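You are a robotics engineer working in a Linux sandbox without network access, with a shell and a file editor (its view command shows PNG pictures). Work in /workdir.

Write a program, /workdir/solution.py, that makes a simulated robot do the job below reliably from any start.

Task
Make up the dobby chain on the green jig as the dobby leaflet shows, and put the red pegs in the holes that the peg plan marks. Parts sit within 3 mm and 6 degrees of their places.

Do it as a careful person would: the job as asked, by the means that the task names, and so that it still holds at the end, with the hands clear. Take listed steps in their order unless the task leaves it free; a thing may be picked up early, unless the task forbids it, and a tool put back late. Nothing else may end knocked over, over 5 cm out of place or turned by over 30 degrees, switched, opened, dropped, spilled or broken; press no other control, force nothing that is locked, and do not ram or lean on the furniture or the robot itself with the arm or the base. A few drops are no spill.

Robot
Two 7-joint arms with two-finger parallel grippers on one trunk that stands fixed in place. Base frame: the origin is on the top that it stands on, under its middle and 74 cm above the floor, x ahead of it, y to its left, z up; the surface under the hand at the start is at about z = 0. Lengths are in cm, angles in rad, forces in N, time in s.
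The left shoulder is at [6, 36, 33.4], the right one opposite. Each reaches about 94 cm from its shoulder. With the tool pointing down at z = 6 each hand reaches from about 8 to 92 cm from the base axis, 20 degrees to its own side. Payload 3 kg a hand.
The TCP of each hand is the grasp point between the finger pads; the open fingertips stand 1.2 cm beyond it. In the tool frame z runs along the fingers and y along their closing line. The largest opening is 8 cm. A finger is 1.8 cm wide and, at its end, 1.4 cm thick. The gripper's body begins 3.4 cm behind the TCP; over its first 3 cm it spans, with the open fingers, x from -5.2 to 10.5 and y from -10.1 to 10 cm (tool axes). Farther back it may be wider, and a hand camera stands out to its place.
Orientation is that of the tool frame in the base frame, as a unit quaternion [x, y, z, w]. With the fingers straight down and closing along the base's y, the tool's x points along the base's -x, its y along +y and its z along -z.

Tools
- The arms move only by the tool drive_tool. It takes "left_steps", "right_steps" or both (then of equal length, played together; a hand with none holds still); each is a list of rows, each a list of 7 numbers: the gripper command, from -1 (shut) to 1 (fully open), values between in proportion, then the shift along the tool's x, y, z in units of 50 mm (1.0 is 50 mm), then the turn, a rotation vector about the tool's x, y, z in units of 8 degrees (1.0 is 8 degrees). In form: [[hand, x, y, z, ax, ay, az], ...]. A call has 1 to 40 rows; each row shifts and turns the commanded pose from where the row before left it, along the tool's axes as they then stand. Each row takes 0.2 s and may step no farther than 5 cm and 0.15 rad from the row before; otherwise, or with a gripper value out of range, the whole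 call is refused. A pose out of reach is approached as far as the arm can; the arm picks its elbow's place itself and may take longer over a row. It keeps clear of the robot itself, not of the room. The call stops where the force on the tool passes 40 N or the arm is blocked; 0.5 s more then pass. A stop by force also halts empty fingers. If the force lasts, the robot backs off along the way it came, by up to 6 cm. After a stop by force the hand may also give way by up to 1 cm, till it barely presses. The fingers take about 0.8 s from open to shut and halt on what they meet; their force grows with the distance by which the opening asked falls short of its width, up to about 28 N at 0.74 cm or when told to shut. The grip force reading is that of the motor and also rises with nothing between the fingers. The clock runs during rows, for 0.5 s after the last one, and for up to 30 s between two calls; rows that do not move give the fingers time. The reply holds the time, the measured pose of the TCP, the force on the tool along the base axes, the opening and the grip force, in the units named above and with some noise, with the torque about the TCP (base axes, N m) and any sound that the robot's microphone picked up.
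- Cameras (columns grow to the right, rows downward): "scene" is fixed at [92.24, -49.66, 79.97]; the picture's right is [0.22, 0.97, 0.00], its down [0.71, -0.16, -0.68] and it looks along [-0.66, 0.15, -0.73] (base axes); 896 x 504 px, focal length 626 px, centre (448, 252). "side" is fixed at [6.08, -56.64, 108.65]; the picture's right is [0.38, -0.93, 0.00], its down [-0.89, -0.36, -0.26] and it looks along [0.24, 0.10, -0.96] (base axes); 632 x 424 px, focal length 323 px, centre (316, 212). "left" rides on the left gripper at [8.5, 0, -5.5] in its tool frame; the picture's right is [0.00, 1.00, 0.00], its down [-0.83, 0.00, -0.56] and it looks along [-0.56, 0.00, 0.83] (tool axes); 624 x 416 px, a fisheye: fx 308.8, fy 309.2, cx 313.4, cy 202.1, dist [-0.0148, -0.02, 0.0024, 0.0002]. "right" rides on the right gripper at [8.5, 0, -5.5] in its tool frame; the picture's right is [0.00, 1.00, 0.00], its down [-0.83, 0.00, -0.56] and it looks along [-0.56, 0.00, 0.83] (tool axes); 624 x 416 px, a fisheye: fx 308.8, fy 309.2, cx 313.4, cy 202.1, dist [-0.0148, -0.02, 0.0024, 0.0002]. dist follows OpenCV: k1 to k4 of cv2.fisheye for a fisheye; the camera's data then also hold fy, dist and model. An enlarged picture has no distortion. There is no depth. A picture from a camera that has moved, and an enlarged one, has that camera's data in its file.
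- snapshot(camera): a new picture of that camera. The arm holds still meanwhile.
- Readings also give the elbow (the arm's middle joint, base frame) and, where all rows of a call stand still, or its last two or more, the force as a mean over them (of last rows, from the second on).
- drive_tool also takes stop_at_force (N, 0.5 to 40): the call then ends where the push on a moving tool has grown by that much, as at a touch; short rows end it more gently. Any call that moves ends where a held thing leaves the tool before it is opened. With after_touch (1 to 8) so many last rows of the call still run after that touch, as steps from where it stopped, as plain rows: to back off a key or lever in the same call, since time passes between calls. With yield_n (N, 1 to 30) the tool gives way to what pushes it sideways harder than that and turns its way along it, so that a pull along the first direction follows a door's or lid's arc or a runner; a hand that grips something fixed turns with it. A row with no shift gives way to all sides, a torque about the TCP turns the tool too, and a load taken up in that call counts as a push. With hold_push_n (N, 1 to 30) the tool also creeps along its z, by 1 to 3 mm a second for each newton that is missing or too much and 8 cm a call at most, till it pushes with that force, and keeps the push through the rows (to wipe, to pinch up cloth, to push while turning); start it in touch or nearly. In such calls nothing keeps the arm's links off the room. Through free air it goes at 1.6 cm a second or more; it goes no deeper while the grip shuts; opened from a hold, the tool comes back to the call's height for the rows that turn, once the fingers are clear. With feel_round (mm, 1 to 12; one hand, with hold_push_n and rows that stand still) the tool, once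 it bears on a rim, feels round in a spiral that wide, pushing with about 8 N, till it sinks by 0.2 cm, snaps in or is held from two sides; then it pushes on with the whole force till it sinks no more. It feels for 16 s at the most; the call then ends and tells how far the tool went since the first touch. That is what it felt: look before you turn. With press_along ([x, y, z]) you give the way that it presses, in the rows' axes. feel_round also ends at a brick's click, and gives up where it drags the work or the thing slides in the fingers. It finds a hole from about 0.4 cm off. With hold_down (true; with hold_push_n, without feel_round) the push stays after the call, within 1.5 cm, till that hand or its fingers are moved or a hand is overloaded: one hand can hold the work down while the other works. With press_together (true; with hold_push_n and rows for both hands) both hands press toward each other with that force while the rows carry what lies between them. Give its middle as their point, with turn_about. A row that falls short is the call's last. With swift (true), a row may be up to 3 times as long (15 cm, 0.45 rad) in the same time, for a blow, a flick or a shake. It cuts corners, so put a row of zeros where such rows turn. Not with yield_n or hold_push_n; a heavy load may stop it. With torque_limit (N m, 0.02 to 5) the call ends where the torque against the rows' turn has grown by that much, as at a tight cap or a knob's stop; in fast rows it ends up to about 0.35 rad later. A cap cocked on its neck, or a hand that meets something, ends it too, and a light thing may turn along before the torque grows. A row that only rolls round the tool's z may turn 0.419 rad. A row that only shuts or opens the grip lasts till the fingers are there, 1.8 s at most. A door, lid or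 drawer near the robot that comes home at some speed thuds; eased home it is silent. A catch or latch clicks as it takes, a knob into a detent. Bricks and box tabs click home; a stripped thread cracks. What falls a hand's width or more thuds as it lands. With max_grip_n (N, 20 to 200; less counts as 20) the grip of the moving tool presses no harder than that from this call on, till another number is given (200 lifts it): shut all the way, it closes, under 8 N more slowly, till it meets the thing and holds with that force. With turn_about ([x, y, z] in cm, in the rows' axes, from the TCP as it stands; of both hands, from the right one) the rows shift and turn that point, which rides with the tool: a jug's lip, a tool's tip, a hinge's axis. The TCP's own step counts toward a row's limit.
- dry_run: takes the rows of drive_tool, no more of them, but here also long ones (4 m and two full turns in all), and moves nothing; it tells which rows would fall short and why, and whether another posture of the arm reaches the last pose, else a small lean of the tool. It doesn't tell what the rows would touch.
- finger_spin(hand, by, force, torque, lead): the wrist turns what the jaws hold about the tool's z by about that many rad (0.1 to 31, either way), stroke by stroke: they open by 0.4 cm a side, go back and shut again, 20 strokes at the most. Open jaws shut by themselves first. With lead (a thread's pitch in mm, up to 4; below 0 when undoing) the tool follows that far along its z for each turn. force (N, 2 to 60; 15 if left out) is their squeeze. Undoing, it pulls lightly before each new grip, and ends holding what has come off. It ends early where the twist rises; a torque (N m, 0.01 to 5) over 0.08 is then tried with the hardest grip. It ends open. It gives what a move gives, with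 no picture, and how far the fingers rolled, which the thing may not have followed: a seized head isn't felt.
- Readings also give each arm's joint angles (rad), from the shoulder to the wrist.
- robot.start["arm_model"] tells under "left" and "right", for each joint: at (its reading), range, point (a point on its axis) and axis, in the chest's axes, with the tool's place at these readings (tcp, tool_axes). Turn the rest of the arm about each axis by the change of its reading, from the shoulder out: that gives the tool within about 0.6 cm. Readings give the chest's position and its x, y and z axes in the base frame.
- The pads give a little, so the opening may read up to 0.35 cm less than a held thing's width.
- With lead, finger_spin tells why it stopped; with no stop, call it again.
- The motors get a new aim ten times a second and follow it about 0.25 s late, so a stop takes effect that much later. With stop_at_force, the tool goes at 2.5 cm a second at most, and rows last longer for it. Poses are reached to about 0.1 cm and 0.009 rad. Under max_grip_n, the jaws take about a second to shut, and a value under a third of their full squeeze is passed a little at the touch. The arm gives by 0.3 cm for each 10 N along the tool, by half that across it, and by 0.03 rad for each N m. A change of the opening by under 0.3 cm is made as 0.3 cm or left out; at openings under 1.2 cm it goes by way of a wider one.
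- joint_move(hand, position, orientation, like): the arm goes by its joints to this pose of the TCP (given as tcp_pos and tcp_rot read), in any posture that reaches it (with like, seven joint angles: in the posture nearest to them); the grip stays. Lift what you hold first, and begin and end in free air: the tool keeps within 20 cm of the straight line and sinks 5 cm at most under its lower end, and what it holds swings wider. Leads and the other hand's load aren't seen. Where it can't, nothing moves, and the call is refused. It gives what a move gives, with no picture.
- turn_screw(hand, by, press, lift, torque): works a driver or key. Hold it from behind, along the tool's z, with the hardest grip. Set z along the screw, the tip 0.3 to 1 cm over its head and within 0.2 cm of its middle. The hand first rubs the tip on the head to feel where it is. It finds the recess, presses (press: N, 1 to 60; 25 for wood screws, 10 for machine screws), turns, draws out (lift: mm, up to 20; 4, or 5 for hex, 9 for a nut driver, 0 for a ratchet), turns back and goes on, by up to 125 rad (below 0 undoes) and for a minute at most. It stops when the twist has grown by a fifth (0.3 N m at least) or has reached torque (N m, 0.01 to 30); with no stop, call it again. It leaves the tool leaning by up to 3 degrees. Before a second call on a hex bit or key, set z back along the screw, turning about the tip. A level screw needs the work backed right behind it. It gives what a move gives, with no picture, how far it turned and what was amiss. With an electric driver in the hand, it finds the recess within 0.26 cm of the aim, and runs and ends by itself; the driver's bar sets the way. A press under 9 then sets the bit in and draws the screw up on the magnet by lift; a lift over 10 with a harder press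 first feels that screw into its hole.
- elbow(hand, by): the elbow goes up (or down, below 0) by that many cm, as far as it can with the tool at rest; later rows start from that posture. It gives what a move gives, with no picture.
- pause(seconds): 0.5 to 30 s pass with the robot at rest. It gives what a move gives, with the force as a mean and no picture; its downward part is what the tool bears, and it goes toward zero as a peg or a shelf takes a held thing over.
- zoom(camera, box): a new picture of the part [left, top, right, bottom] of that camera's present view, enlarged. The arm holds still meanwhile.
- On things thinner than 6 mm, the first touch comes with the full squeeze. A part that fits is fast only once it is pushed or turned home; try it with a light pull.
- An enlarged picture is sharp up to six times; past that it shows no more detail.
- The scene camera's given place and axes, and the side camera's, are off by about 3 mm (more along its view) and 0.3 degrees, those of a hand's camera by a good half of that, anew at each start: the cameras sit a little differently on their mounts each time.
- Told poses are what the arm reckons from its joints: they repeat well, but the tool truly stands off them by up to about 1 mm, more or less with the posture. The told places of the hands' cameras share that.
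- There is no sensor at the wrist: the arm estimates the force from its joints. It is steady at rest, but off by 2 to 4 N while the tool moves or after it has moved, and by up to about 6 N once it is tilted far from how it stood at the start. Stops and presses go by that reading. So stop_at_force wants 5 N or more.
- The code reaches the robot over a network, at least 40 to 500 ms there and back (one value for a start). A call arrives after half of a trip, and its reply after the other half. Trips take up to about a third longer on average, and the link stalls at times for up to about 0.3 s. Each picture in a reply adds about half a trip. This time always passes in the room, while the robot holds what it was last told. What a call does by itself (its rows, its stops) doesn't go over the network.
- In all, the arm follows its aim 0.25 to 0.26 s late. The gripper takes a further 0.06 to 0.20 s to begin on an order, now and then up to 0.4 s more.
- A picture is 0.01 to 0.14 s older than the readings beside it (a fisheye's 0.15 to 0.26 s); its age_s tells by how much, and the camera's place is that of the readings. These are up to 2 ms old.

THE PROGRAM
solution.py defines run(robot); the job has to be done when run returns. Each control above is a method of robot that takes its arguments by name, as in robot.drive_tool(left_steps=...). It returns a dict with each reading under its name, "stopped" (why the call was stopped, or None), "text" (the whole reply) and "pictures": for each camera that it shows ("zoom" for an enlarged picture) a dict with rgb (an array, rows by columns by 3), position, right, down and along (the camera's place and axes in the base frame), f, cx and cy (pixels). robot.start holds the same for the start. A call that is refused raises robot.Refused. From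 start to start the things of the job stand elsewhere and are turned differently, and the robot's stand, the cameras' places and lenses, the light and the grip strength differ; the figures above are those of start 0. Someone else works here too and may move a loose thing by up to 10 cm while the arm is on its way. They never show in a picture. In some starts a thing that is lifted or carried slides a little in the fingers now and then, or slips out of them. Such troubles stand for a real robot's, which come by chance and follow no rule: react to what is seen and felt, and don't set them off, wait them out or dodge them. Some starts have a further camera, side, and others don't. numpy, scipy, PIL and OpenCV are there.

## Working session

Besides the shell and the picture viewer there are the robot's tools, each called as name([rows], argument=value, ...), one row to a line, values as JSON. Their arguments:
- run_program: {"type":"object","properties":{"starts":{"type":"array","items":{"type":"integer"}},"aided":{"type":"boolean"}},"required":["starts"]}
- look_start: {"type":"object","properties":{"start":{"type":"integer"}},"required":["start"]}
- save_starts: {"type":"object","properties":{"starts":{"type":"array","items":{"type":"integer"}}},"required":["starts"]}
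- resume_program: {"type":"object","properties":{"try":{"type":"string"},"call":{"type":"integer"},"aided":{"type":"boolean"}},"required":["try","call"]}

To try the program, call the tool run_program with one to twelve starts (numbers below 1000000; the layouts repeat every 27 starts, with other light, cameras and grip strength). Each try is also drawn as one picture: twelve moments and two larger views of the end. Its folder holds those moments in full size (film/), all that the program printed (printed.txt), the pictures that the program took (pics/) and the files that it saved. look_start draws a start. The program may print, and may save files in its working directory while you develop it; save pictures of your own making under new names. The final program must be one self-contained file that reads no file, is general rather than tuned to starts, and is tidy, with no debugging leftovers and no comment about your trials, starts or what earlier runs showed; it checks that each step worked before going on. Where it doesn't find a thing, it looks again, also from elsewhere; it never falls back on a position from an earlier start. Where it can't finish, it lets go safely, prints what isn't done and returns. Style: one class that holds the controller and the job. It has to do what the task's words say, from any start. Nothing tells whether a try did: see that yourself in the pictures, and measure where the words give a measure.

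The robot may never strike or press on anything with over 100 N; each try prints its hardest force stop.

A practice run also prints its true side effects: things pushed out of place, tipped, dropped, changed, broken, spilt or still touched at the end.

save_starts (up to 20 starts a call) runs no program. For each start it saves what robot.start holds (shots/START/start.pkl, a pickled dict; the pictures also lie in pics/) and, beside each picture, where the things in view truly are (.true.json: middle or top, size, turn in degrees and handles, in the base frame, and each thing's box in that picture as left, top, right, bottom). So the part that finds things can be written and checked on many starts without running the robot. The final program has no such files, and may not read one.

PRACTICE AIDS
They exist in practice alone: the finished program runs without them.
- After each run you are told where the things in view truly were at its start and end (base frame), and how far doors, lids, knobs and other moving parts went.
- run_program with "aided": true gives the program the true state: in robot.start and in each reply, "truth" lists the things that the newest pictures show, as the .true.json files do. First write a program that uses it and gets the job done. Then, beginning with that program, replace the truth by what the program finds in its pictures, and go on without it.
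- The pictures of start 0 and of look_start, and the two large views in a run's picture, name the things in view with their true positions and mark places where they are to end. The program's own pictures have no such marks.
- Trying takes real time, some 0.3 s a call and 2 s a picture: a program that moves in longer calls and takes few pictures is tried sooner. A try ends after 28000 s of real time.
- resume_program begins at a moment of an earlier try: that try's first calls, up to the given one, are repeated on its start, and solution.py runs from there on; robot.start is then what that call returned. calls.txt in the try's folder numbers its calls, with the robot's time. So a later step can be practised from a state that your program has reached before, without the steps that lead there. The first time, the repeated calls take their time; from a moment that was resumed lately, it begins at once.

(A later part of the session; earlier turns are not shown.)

```bash
cd /workdir && cat src/50_finding.py src/65_seeing.py
```

```text
# ---------------------------------------------------------------- finding things in pictures

def outline(view, pose, model, boxes):
    """Points along a model's visible contours, their outward normals and their pieces."""
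    points, normals, owners, first = [], [], [], None
    for number, part in enumerate(model):
        corners = carry(pose, part.corners)
        if part.normal is not None and unit(view.origin - corners[0]) @ pose[:3, :3] @ part.normal < 0.2:
            continue
        cone = ConvexHull(np.vstack([view.origin, corners]), qhull_options="QJ")
        rim = (cone.simplices == 0).any(1)
        if not rim.any():
            continue
        start, end = corners[np.sort(cone.simplices[rim])[:, 1:].T - 1]
        lengths = np.linalg.norm(np.cross(end - start, unit(start - view.origin)), axis=1) + 1e-9
        reached = np.cumsum(lengths)
        along = np.arange(part.spacing / 2, reached[-1], part.spacing)
        edge = np.searchsorted(reached, along)
        spots = end[edge] + (start - end)[edge] * ((reached[edge] - along) / lengths[edge])[:, None]
        outward = cone.equations[rim, :3]
        free = np.ones(len(spots), bool)
        if first is None:
            first = outward
        elif part.normal is None:
            free = ((spots - view.origin) @ first.T).max(1) > 0.06
        points.append(spots[free])
        normals.append(outward[edge][free])
        owners.append(np.full(free.sum(), number))
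    if not points:
        return np.zeros((0, 3)), np.zeros((0, 3)), np.zeros(0, int)
    points, normals, owners = (np.concatenate(values) for values in (points, normals, owners))
    seen = visible(view, points, boxes)
    return points[seen], normals[seen], owners[seen]


def edges_near(view, points, normals, colours, reach):
    """The offsets and strengths of the best few edges along each normal, and their tolerance."""
    pixel = np.linalg.norm(points - view.origin, axis=1) / view.focal[0]
    span = np.maximum(reach / 12, 1.2 * pixel)
    step = np.maximum(reach / 24, span / 3)
    steps = np.arange(-24, 25)
    offsets = steps * step[:, None]
    centre = project(view, points)
    rate = (project(view, points + 0.01 * normals) - centre) / 0.01

    def profile(image, gap, rows=slice(None)):
        places = (offsets + gap * span[:, None])[rows]
        return sample(image, centre[rows, None] + places[..., None] * rate[rows, None])

    inner, outer = profile(view.smooth, -1), profile(view.smooth, 1)
    change = np.linalg.norm(inner - outer, axis=-1) / (inner.mean((1, 2))[:, None] + 40)
    change = ndimage.gaussian_filter1d(change, 1.0, axis=1)
    agreement = np.zeros_like(change)
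    for colour in set(colours):
        rows = colours == colour
        agreement[rows] = profile(view.maps[colour], -2, rows) - profile(view.maps[colour], 2, rows)
    strength = change / (change + 0.2) * (0.2 + 0.8 * ramp(agreement, 0, 0.4))
    before, here, after = change[:, :-2], change[:, 1:-1], change[:, 2:]
    peaks = (here >= before) & (here > after) & (np.abs(offsets[:, 1:-1]) < reach + span[:, None])
    places = offsets[:, 1:-1] + step[:, None] * (before - after) / (2 * (before + after) - 4 * here - 1e-9)
    strength = np.where(peaks, strength[:, 1:-1], 0)
    best = np.argsort(-strength, axis=1)[:, :4]
    return (np.take_along_axis(np.where(peaks, places, 0), best, 1), np.take_along_axis(strength, best, 1),
            np.maximum(span, reach / 6))


def fit(views, pose, model, freedom, reaches, boxes=(), axes=np.eye(3)):
    """Shift and turn a model, about its origin, till its contours lie on edges in the pictures.

    freedom gives the doubt in each of three shifts (cm) and three turns (degrees) along the
    columns of axes; edges are sought within each of the reaches in turn. Returns the pose, the
    mean match of the contour points from 0 to 1 and their number.
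    """
    scale = np.array(freedom) * np.r_[1, 1, 1, np.full(3, np.pi / 180)]
    basis = (np.kron(np.eye(2), axes) * scale)[:, scale > 0]
    random = np.random.default_rng(0)
    total = np.zeros(basis.shape[1])
    names = np.array([part.colour for part in model])
    quality = count = 0
    for reach in reaches:
        found = []
        for view in views:
            points, normals, owners = outline(view, pose, model, boxes)
            if len(points):
                rates = np.c_[normals, np.cross(points - pose[:3, 3], normals)] @ basis
                found.append((rates, *edges_near(view, points, normals, names[owners], reach)))
        if not found:
            return Record(pose=pose, quality=0.0, count=0)
        rates, places, strengths, tolerance = (np.concatenate(values) for values in zip(*found))
        count, rows = len(rates), np.arange(len(rates))
        trials = random.normal(size=(40, len(total))) * np.minimum(1, 0.4 * reach / (rates.std(0) + 1e-9))
        trials[0] = 0
        for width in (3, 2, 1.4, 1, 1, 1):
            misses = places - (trials @ rates.T)[..., None]
            closeness = 1 / (1 + (misses / (width * tolerance[:, None])) ** 2)
            chosen = (strengths * closeness).argmax(2)
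            near = np.take_along_axis(closeness, chosen[..., None], 2)[..., 0]
            match = strengths[rows, chosen] * near
            weights = match * near / (width * tolerance) ** 2
            normal = (weights[:, None] * rates.T) @ rates + 0.5 * np.eye(len(total))
            pull = (weights * places[rows, chosen]) @ rates - 0.5 * total
            trials = np.linalg.solve(normal, pull[..., None])[..., 0]
        best = np.argmax(match.sum(1) - 0.5 * ((trials + total) ** 2).sum(1))
        total, quality = total + trials[best], match[best].mean()
        way = basis @ trials[best]
        pose = shift(*way[:3]) @ pose
        pose[:3, :3] = Rotation.from_rotvec(way[3:]).as_matrix() @ pose[:3, :3]
    return Record(pose=pose, quality=quality, count=count)


def ground_height(points, supports):
    """The height of the highest support under each point."""
    height = np.zeros(points.shape[:-1])
    for b in supports:
        local = (points - b.pose[:3, 3]) @ b.pose[:3, :3]
        over = np.all(np.abs(local[..., :2]) < b.half[:2], -1)
        height[over] = np.maximum(height[over], b.pose[2, 3] + b.half[2])
    return height


def chart(views, xs, ys, cell, boxes=(), supports=()):
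    """A grid over the table, with the weight that each view has in each cell."""
    x, y = np.meshgrid(np.arange(*xs, cell), np.arange(*ys, cell), indexing="ij")
    points = np.stack([x, y, 0 * x], -1)
    points[..., 2] = ground_height(points, supports)
    stride = max(1, int(0.6 / cell))
    coarse = points[::stride, ::stride] + (0, 0, 1.2)
    weights = []
    for view in views:
        steep = ramp(-unit(coarse - view.origin)[..., 2], 0.45, 1.0)
        weight = cv2.erode((steep * visible(view, coarse, boxes)).astype(np.float32), np.ones((3, 3)))
        weights.append(np.kron(weight, np.ones((stride, stride), np.float32))[:len(x), :x.shape[1]])
    return Record(points=points, cell=cell, views=views, weights=weights)


def sweep(grid, colour, height):
    """How much each cell, at this height over its ground, has the colour in the views that see it."""
    total = np.zeros(grid.points.shape[:2], np.float32)
    for view, weight in zip(grid.views, grid.weights):
        if weight.any():
            part = ndimage.find_objects((weight > 0).astype(int))[0]
            pixels = project(view, grid.points[part] + (0, 0, height))
            total[part] += weight[part] * sample(view.maps[colour], pixels)
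    return total / np.maximum(sum(grid.weights), 0.1)


def patches(grid, image, size, rim, yaws, least, most, open_back=False):
    """Poses of the best rectangles of this size that are filled in the image and have an empty rim."""
    half = int((np.hypot(*size) / 2 + 1.5 * rim) / grid.cell)
    x, y = np.mgrid[-half:half + 1, -half:half + 1] * grid.cell
    scores = []
    for yaw in np.radians(yaws):
        along, across = x * np.cos(yaw) + y * np.sin(yaw), y * np.cos(yaw) - x * np.sin(yaw)
        outside = np.maximum(np.abs(along) - size[0] / 2, np.abs(across) - size[1] / 2)
        inside = ramp(outside, grid.cell / 2, -grid.cell / 2)
        around = (outside > rim / 3) & (outside < rim * 4 / 3) & ~(open_back & (along > size[0] / 2))
        scores.append(cv2.filter2D(image, -1, inside / inside.sum() - around / around.sum(),
                                   borderType=cv2.BORDER_CONSTANT))
    best, yaw = np.max(scores, 0), np.array(yaws)[np.argmax(scores, 0)]
    poses = []
    while len(poses) < most and best.max() > least:
        cell = np.unravel_index(best.argmax(), best.shape)
        poses.append(shift(*grid.points[cell]) @ turn("z", yaw[cell]))
        local = (grid.points - poses[-1][:3, 3]) @ poses[-1][:3, :3]
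        best[np.all(np.abs(local[..., :2]) < np.array(size) * 0.6 + 0.5, -1)] = 0
    return poses


def colour_share(views, kind, pose, boxes):
    """How much the middle of a part in this pose shows the part's colour."""
    corners = MODELS[kind][0].corners
    points = carry(pose, (corners + corners.mean(0)) / 2)
    shares = [sample(view.maps[COLOURS[kind]], project(view, points)[None])[0, visible(view, points, boxes)]
              for view in views]
    return np.concatenate(shares + [[0.0]]).mean()


def pin_evidence(views, pose, boxes):
    """Along a link's pins, the number of points that stand out as a streak less those that don't."""
    points = carry(pose, lattice((-1.5, 1.5), (0,), np.linspace(-0.9, -0.05, 6)))
    bar = moved(pose, [block((-1.9, 1.9), (-0.6, 0.6), (0.2, 1.1))])
    evidence = 0.0
    for view in views:
        seen = points[visible(view, points, [*boxes, *bar])]
        if len(seen):
            across = unit(np.cross(seen - view.origin, pose[:3, 2] + 0.05 * pose[:3, 0]))
            spots = seen[:, None] + across[:, None] * np.array([-0.36, 0.36, -0.11, 0, 0.11])[:, None]
            colours = np.log(sample(view.smooth, project(view, spots)) + 20)
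            colours -= 0.6 * colours.mean(-1, keepdims=True)
            streak = ((colours[:, 2:] - colours[:, :1]) * (colours[:, 2:] - colours[:, 1:2])).sum(-1).max(1)
            evidence += (2 * ramp(np.sqrt(np.maximum(streak, 0)), 0.1, 0.4) - 1).sum()
    return evidence


def match(views, kind, pose, freedom, reaches, boxes, axes=np.eye(3)):
    """Fit a part; its quality counts the colour, and a link's pins, as well as the contours."""
    if kind == "peg":
        freedom = np.array(freedom) * np.r_[1, 1, 1, np.abs(pose[:3, 2] @ axes) < 0.9]
    found = fit(views, pose, MODELS[kind], freedom, reaches, boxes, axes)
    found.quality *= ramp(colour_share(views, kind, found.pose, boxes), 0, 0.7) * ramp(found.count, 0, 20)
    if kind == "link":
        lead = pin_evidence(views, found.pose, boxes) - pin_evidence(views, found.pose @ LINK_ROLLS[180], boxes)
        found.quality *= np.interp(lead, (-5, -1.5, 20), (0.3, 1, 1.2))
    return found


def ranked_matches(views, kind, poses, freedom, boxes):
    matches = [match(views, kind, pose, freedom, (1.0, 0.6, 0.4), boxes) for pose in poses]
    return sorted(matches, key=lambda found: -found.quality)


def leaning_matches(views, kind, seeds, boxes):
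    """Matches with the tilt left free, begun from some others, and anew from the best while those gain by it."""
    matches = []
    for _ in range(5):
        poses = [found.pose for found in seeds] + [found.pose @ lean for found in seeds[:2] for lean in LEANS[kind]]
        fresh = ranked_matches(views, kind, poses, (0.5, 0.5, 0.5, 15, 15, 12), boxes)
        matches += fresh
        if not max(0.18, seeds[0].quality + 0.01) < fresh[0].quality < 0.45:
            break
        seeds = fresh[:2]
    return matches


def toppled(views, kind, pose, boxes):
    """Whether what is taken for a link with its pins down shows them at one of its sides."""
    return (kind == "link" and pose[2, 2] > 0.9
            and any(pin_evidence(views, pose @ LINK_ROLLS[roll], boxes) > -1 for roll in (-90, 90)))


def held_part(view, tool, load):
    """The pose of a part in the fingers, or None where the picture doesn't make it out.

    The pose that is believed stands unless it fits badly and one in which the part has slid fits well.
    A link that is held by its ends hides its pins from above, so its roll isn't judged from there.
    """
    def best_of(poses):
        return max((match([view], kind, pose, (0.4, 0.1, 0.4, play, 8, play), (0.8, 0.4, 0.2), (), axes)
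                    for pose in poses), key=lambda found: found.quality)

    kind, play, axes, believed = load.kind, 4 * (load.width > 3), tool[:3, :3], tool @ inverse(load.pose)
    swing = 0 if play and unit(view.origin - believed[:3, 3]) @ believed[:3, 2] > 0.95 else 3
    firm = match([view], kind, believed, (0.2, 0.08, 0.1, play, swing, play), (0.4, 0.25, 0.2), (), axes)
    if firm.quality < (0.55 if kind == "lag" else 0.33):
        swung = best_of(tool @ shift(z=0.7) @ turn("y", pitch) @ shift(z=-0.7) @ inverse(load.pose)
                        for pitch in (0, -45, -20, 20, 45)).pose
        slid = best_of([swung, *(pose @ alike for pose in (believed, swung) for alike in LOOK_ALIKES[kind])])
        if slid.quality > max(0.43, firm.quality + 0.13):
            return slid.pose
    return firm.pose if firm.quality > 0.22 else None


def facing(views, pose, boxes):
    """The views that look down on a spot."""
    point = pose[None, :3, 3] + (0, 0, 0.8)
    return [view for view in views if unit(view.origin - point)[0, 2] > 0.5 and visible(view, point, boxes)[0]]


def resting_poses(grid, kind, most, blank=()):
    """Poses in which parts of this kind may rest where the grid shows their colour."""
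    poses = []
    for height, size, rests in RESTS[kind]:
        image = sweep(grid, COLOURS[kind], height) * (box_distance(grid.points, blank) > 0)
        yaws = range(0, 180, 180 if size[0] == size[1] else 3 if kind == "lag" else 15)
        for spot in patches(grid, image, size, 0.6, yaws, 0.2, most):
            poses += [spot @ rest for rest in rests if lowest(kind, spot @ rest) > -0.1]
    return poses


def distinct(kind, matches, most, least, cards):
    """The best matches that don't overlap and aren't drawings on the cards.

    A lag counts as upright unless another way fits much better.
    """
    kept = []
    for found in sorted(matches, key=lambda m: -m.quality * (1.4 if kind == "lag" and m.pose[2, 2] > 0.9 else 1)):
        middle = carry(found.pose, MODELS[kind][0].corners).mean(0, keepdims=True)
        taken = [b for other in kept for b in moved(other.pose, BODIES[kind])]
        free = box_distance(middle, taken)[0] > 0.5 and box_distance(middle * (1, 1, 0), cards)[0] > 0.2
        if found.quality > least and len(kept) < most and free:
            kept.append(found)
    return kept


def find_jig(views):
    grid = chart(views, (0, 60), (-80, 50), 0.5)
    spots = patches(grid, sweep(grid, "green", 1.8), (20.5, 24.4), 3, range(-12, 13, 6), 0.4, 1)
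    return spots[0] @ shift(0.85) if spots else None


def find_cards(views, jig):
    """The leaflet and the peg plan, by the lower edges of their faces."""
    x, y = jig[:2, 3]
    grid = chart(views, (x + 10, x + 42), (y - 54, y + 46), 0.4, FIXTURES[1:])
    pale, cards = sweep(grid, "pale", 0.3), {}
    for name, (_, wide) in CARD_SIZES.items():
        for spot in patches(grid, pale, (3, wide), 2, range(-36, 37, 3), 0.2, 1, open_back=True):
            found = fit(views, spot @ shift(-1.5), MODELS[name], (1.5, 1.5, 0, 0, 0, 5), (2.5, 1.0, 0.4), FIXTURES[1:])
            if found.quality > 0.35:
                cards[name] = found.pose
                pale[np.abs(carry(inverse(found.pose), grid.points)[..., 1]) < wide / 2 + 1] = 0
    return cards


def find_racks(views, jig):
    x, y = jig[:2, 3]
    grid = chart(views, (x - 28, x + 28), (y - 54, y + 20), 0.4, FIXTURES[1:])
    spots = patches(grid, sweep(grid, "brown", 2.3), (21, 7.9), 1.2, range(0, 180, 5), 0.3, 2)
    return [fit(views, spot, MODELS["rack"], (1, 1, 0, 0, 0, 4), (1.0, 0.4), FIXTURES[1:]).pose for spot in spots]


def read_marks(view, plan):
    """Which holes the plan marks, by row and column, or None unless every mark is plain to see."""
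    points = carry(plan, PLAN_MARKS[:, None] + ring(0.7, 0) @ CARD_FACE[:3, :3].T)
    red = sample(view.maps["red"], project(view, points)).mean(1)
    if visible(view, points).all() and np.all(np.abs(red - 0.5) > 0.25) and red.max() > 0.5:
        return red.reshape(4, 6) > 0.5
    return None


def settled(kind, pose, supports):
    """A measured pose made exact where it is all but one of the ways to rest on flat ground."""
    ground = ground_height(carry(pose, PART_BALLS[kind][:, :3]), supports).max()
    for rest in [rest for _, _, rests in RESTS[kind] for rest in rests]:
        spun = pose @ (np.array([turn("z", yaw) for yaw in range(360)]) if kind == "peg" else np.eye(4)[None])
        near = spun[np.argmax(spun[:, 2, :3] @ rest[2, :3])]
        way = near[:3, :3] @ rest[:3, :3].T
        upright = way[2, 2] > np.cos(np.radians(1.5 if kind == "lag" else 6))
        if upright and abs(pose[2, 3] - ground - rest[2, 3]) < 0.35 and ground + lowest(kind, rest) > -0.1:
            exact = turn("z", yaw_of(way)) @ rest
            exact[:3, 3] = *pose[:2, 3], ground + rest[2, 3]
            return exact
    return shift(z=max(0.0, -lowest(kind, pose))) @ pose


# Spots round the jig over which the table is surveyed.
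SURVEY_SPOTS = ((0, 0), (12, -16), (12, -41), (-14, -42), (-16, -17), (-16, 8), (-12, 32), (10, 34), (12, 9))


    # ------------------------------------------------------------ looking

    def raw_picture(self, hand, point=None, radius=None):
        """A picture from a hand at rest, enlarged to this radius round a point if one is given."""
        self.call("pause", seconds=0.5)
        if point is None:
            self.lens[hand] = self.call("snapshot", camera=hand)["pictures"][hand]
            return make_view(self.lens[hand])
        lens, camera = make_view(self.lens[hand]), self.tool(hand) @ CAMERA_MOUNT
        lens.origin, lens.axes = camera[:3, 3], camera[:3, :3].T
        size = np.array(lens.rgb.shape[1::-1])
        half = np.clip(lens.focal[0] * radius / np.linalg.norm(point - lens.origin), 52, 170)
        centre = np.clip(project(lens, point), half + 1, size - half - 1)
        corners = np.r_[centre - half, centre + half].round().astype(int).tolist()
        return make_view(self.call("zoom", camera=hand, box=corners)["pictures"]["zoom"])

    def develop(self, hand, view, tool):
        view.origin = view.origin - tool[:3, :3] @ self.camera_error[hand]
        view.smooth = cv2.GaussianBlur(view.rgb.astype(np.float32), (0, 0), 0.7)
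        view.maps = colour_maps(view.rgb, self.cast[hand])
        view.blocks = hand_blocks(tool, self.width(hand))
        view.balls = np.vstack([whole_arm(OTHER[hand], self.posture(OTHER[hand])),
                                whole_arm(hand, self.posture(hand))[:24]])
        return view

    def picture(self, hand, point=None, radius=None):
        view = self.raw_picture(hand, point, radius)
        return self.develop(hand, view, self.tool(hand))

    def face(self, point, distance, leans=(0, 15, 30), sides=range(0, 360, 45), heading=0, hands=None):
        """Point the camera of whichever hand gets there easily at a spot; returns that hand."""
        point = np.array(point, float)
        tools = camera_poses(point, distance, leans, sides, heading)
        for some, hand in product((tools[:5], tools[5:]), hands or (self.active, OTHER[self.active])):
            for tool in some:
                for posture in self.free_postures(hand, tool, COARSE_HAND)[:1]:
                    arms = np.vstack([whole_arm(OTHER[hand], PARKED), whole_arm(hand, posture)[:len(ARM_BALLS)]])
                    blind = hidden((tool @ CAMERA_MOUNT)[:3, 3], point[None], FIXTURES[1:], arms)[0]
                    if awkwardness(posture)[0] < 2.5 and not blind and self.reach(hand, posture):
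                        self.open_wide(hand)
                        return hand
        return None

    def views_of(self, *aims):
        """Pictures for aims of a point, a distance, an enlargement's radius and perhaps leans, sides and heading."""
        views = []
        for point, distance, radius, *bearing in aims:
            hand = self.face(point, distance, *bearing)
            if hand:
                views.append(self.picture(hand, np.array(point) if radius else None, radius))
        return views

    def calibrate(self, hand):
        """Learn a camera's colour cast from the table and its place from the finger pads."""
        shots = []
        for x, y in ((26, 0), (26, -12), (30, -24)):
            if self.face(carry(MIRROR[hand], [(x, y, 0)])[0], 36, hands=[hand]):
                shots.append((self.raw_picture(hand), self.tool(hand)))
        if not shots:
            raise RuntimeError(f"the {hand} camera can't be brought over the table")
        self.cast[hand] = np.median([table_hue(view.rgb) for view, _ in shots], 0)
        for view, tool in shots:
            self.develop(hand, view, tool)
            view.origin, view.axes = carry(inverse(tool), [view.origin])[0], view.axes @ tool[:3, :3]
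            view.blocks = view.balls = ()
        pads = fit([view for view, _ in shots], np.eye(4), PADS, (0.3, 0.3, 0.3, 0, 0, 0), (0.6, 0.25, 0.12))
        if pads.quality > 0.35:
            self.camera_error[hand] = pads.pose[:3, 3] - PAD_OFFSET[hand] * X

    def locate_jig(self):
        """The jig's pose, as a mean from two opposite headings, in which the camera's own error cancels."""
        for y in (-22, 10, -45):
            rough, poses = find_jig(self.views_of(((30, y, 0), 60, None))), []
            for heading in (90, -90) if rough is not None else ():
                top, bearing = rough[:3, 3] + (0, 0, 1.8), ((0, 15, 30), range(0, 360, 45), heading)
                views = self.views_of((top, 30, None, *bearing), (top, 30, 15, *bearing))
                found = fit(views, rough, MODELS["jig"], (1, 1, 0, 0, 0, 3), (1.5, 0.5, 0.2))
                if found.quality > 0.27:
                    poses.append(found.pose)
            if poses:
                return between(poses[0], poses[-1], 3)[1]
        raise RuntimeError("the green jig was not found")

    def read_plan(self, plan):
        middle = carry(plan, PLAN_MARKS).mean(0)
        front = yaw_of(plan) + 180
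        for distance, side in ((34, 0), (40, 15), (30, -15)):
            for view in self.views_of((middle, distance, 14, (50, 40, 30), (front + side, front - 20, front + 20))):
                found = fit([view], plan, MODELS["plan"], (0.5, 0.5, 0, 0, 0, 2), (1.0, 0.4))
                marks = read_marks(view, found.pose)
                if marks is not None:
                    return marks
        raise RuntimeError("the peg plan could not be read")

    def obstacles(self, but=()):
        """Boxes for the table and everything on it but some parts."""
        parts = [part for part in self.parts if not any(part is other for other in but)]
        return FIXTURES + self.tall + self.low + body(*parts)

    def supports(self):
        lags = [b for part in self.parts if part.kind == "lag" for b in moved(part.pose, [box(np.eye(4), LAG_HALF)])
                if abs(part.pose[2, 2]) > 0.9]
        return [b for b in self.low if b.half[:2].min() > 1.05] + lags

    def blind_spot_views(self, views, xs, ys):
        """Further pictures, of what these views leave unseen within some limits."""
        grid = chart(views, xs, ys, 1.0, FIXTURES[1:] + self.tall)
        blind = (sum(grid.weights) < 0.5) & (box_distance(grid.points + (0, 0, 2), FIXTURES[1:] + self.tall) > 1)
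        more = []
        for _ in range(10):
            if not blind.any():
                break
            spot = grid.points.reshape(-1, 3)[np.argmax(blind * ndimage.uniform_filter(1.0 * blind, 7))]
            blind &= np.linalg.norm(grid.points - spot, axis=-1) > 5
            for view in self.views_of((spot + (0, 0, 1), 32, None, (0, 15, 30, 42))):
                blind &= chart([view], xs, ys, 1.0, FIXTURES[1:] + self.tall).weights[0] < 0.3
                more.append(view)
        return more

    def survey(self, margin):
        """Look over the table, so much beyond the usual, and list the parts on it and in the chain."""
        x, y = self.jig[:2, 3]
        spots = carry(self.jig, np.c_[SURVEY_SPOTS, np.zeros(len(SURVEY_SPOTS))])
        spots[:, :2] += self.random.uniform(-3, 3, 2)
        views = self.views_of(*[(spot, 34, None) for spot in spots])
        cards = find_cards(views, self.jig)
        if len(cards) == len(CARD_SIZES):
            self.tall = [b for name, pose in cards.items() for b in moved(pose, BODIES[name])] + neighbours(y)
        xs, ys = (max(x - 31 - margin, REAR_EDGE), x + 19 + margin), (y - 53 - margin, y + 46 + margin)
        views += self.blind_spot_views(views, xs, ys)
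        self.low = moved(self.jig, BODIES["jig"])
        self.low += [b for pose in find_racks(views, self.jig) for b in moved(pose, BODIES["rack"])]
        if not self.places:
            if "plan" not in cards:
                raise RuntimeError("the peg plan was not found")
            self.places = chain_places(self.jig, self.read_plan(cards["plan"]))
        doubted = [part for part in self.parts if not part.certain]
        spares = doubted + self.take_stock(views, (REAR_EDGE, xs[1] + 10), np.add(ys, (-4, 6)))
        for part in [part for part in self.parts if not part.certain]:
            self.inspect(part)
        for part in spares:
            if sum(other.certain for other in self.loose(part.kind)) < len(self.open_places(part.kind)):
                self.parts.append(part)
                self.inspect(part)

    def take_stock(self, views, xs, ys):
        """List the parts that these views show within some limits; returns the next best guesses."""
        known, self.parts, spares = [part for part in self.parts if part.certain], [], []
        for kind in KINDS:
            places = [place for place in self.places if place.kind == kind]
            boxes, supports = self.obstacles()[1:], self.supports()
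            grid = chart(views, xs, ys, 0.3 if kind == "lag" else 0.2, boxes, supports)
            label = moved(self.jig, [block((-11.4, -8.6), (-10.5, 10.5), (-1, 3))] if kind == "link" else [])
            poses = [place.pose for place in places] + resting_poses(grid, kind, len(places) + 10, label)
            reaches = (1.5, 0.7, 0.3) if kind == "lag" else (0.7, 0.3)
            matches = [match(facing(views, pose, boxes), kind, pose, (0.5, 0.5, 0.15, 0, 0, 8), reaches, boxes)
                       for pose in poses]
            for found in matches:
                found.part = next((part for part in known if part.kind == kind and unmoved(part, found.pose)), None)
                found.quality *= 1.5 if found.part else 1
            for rank, found in enumerate(distinct(kind, matches, len(places) + 2, 0.22, self.tall)):
                plain = (kind != "link" and found.quality > 0.45 and found.pose[2, 2] > 0.9
                         and lowest(kind, found.pose) < 0.3)
                fresh = Record(kind=kind, pose=settled(kind, found.pose, supports), place=None, certain=plain)
                (self.parts if rank < len(places) else spares).append(found.part or fresh)
        return spares

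    def inspect(self, part, stray=2.0):
        """Look closely, from three sides, at how a part lies; forget it if it isn't there within stray."""
        kind, (x, y, z) = part.kind, part.pose[:3, 3]
        distance, radius = (30, 11 + stray) if kind == "lag" else (22, 2 + stray)
        views = self.views_of(*[((x, y, z), distance, radius, *bearing) for bearing in (
            ((0, 15, 30),), ((32, 20), (90, 45, 135)), ((32, 20), (-90, -45, -135)))])
        boxes = self.obstacles(but=[part])[1:]
        span = radius + 1
        supports = [b for b in self.supports() if not np.allclose(b.pose, part.pose)]
        grid = chart(views, (x - span, x + span), (y - span, y + span), 0.2, boxes, supports)
        poses = [part.pose] + [pose for pose in resting_poses(grid, kind, 2) if np.hypot(*pose[:2, 3] - (x, y)) < stray]
        level = ranked_matches(views, kind, poses, (0.5, 0.5, 0.1, 0, 0, 12), boxes)
        askew = leaning_matches(views, kind, level, boxes)
        corners = np.vstack([each.corners for each in MODELS[kind]])
        for found in level + askew:
            sunk = box_distance(carry(found.pose, corners), boxes).min() < -0.5
            if sunk and not any(sits_in(place, found.pose) for place in self.open_places(kind)):
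                found.quality *= 0.75
            if toppled(views, kind, found.pose, boxes):
                found.quality *= 0.3
        for found in askew:
            propped = clearance(found.pose, PART_BALLS[kind], boxes) < 0.3 and lowest(kind, found.pose) > -0.3
            found.quality *= 0.85 * propped
        best = distinct(kind, level + askew, 1, 0.3, self.tall)
        if not best:
            self.forget(part)
            return
        part.pose, part.certain = settled(kind, best[0].pose, supports), best[0].quality > 0.4
        part.place = next((place for place in self.open_places(kind) if sits_in(place, part.pose)), None)

    def forget(self, part):
        self.parts = [other for other in self.parts if other is not part]

    def open_places(self, kind):
        return [place for place in self.places
                if place.kind == kind and not any(part.place is place for part in self.parts)]
```

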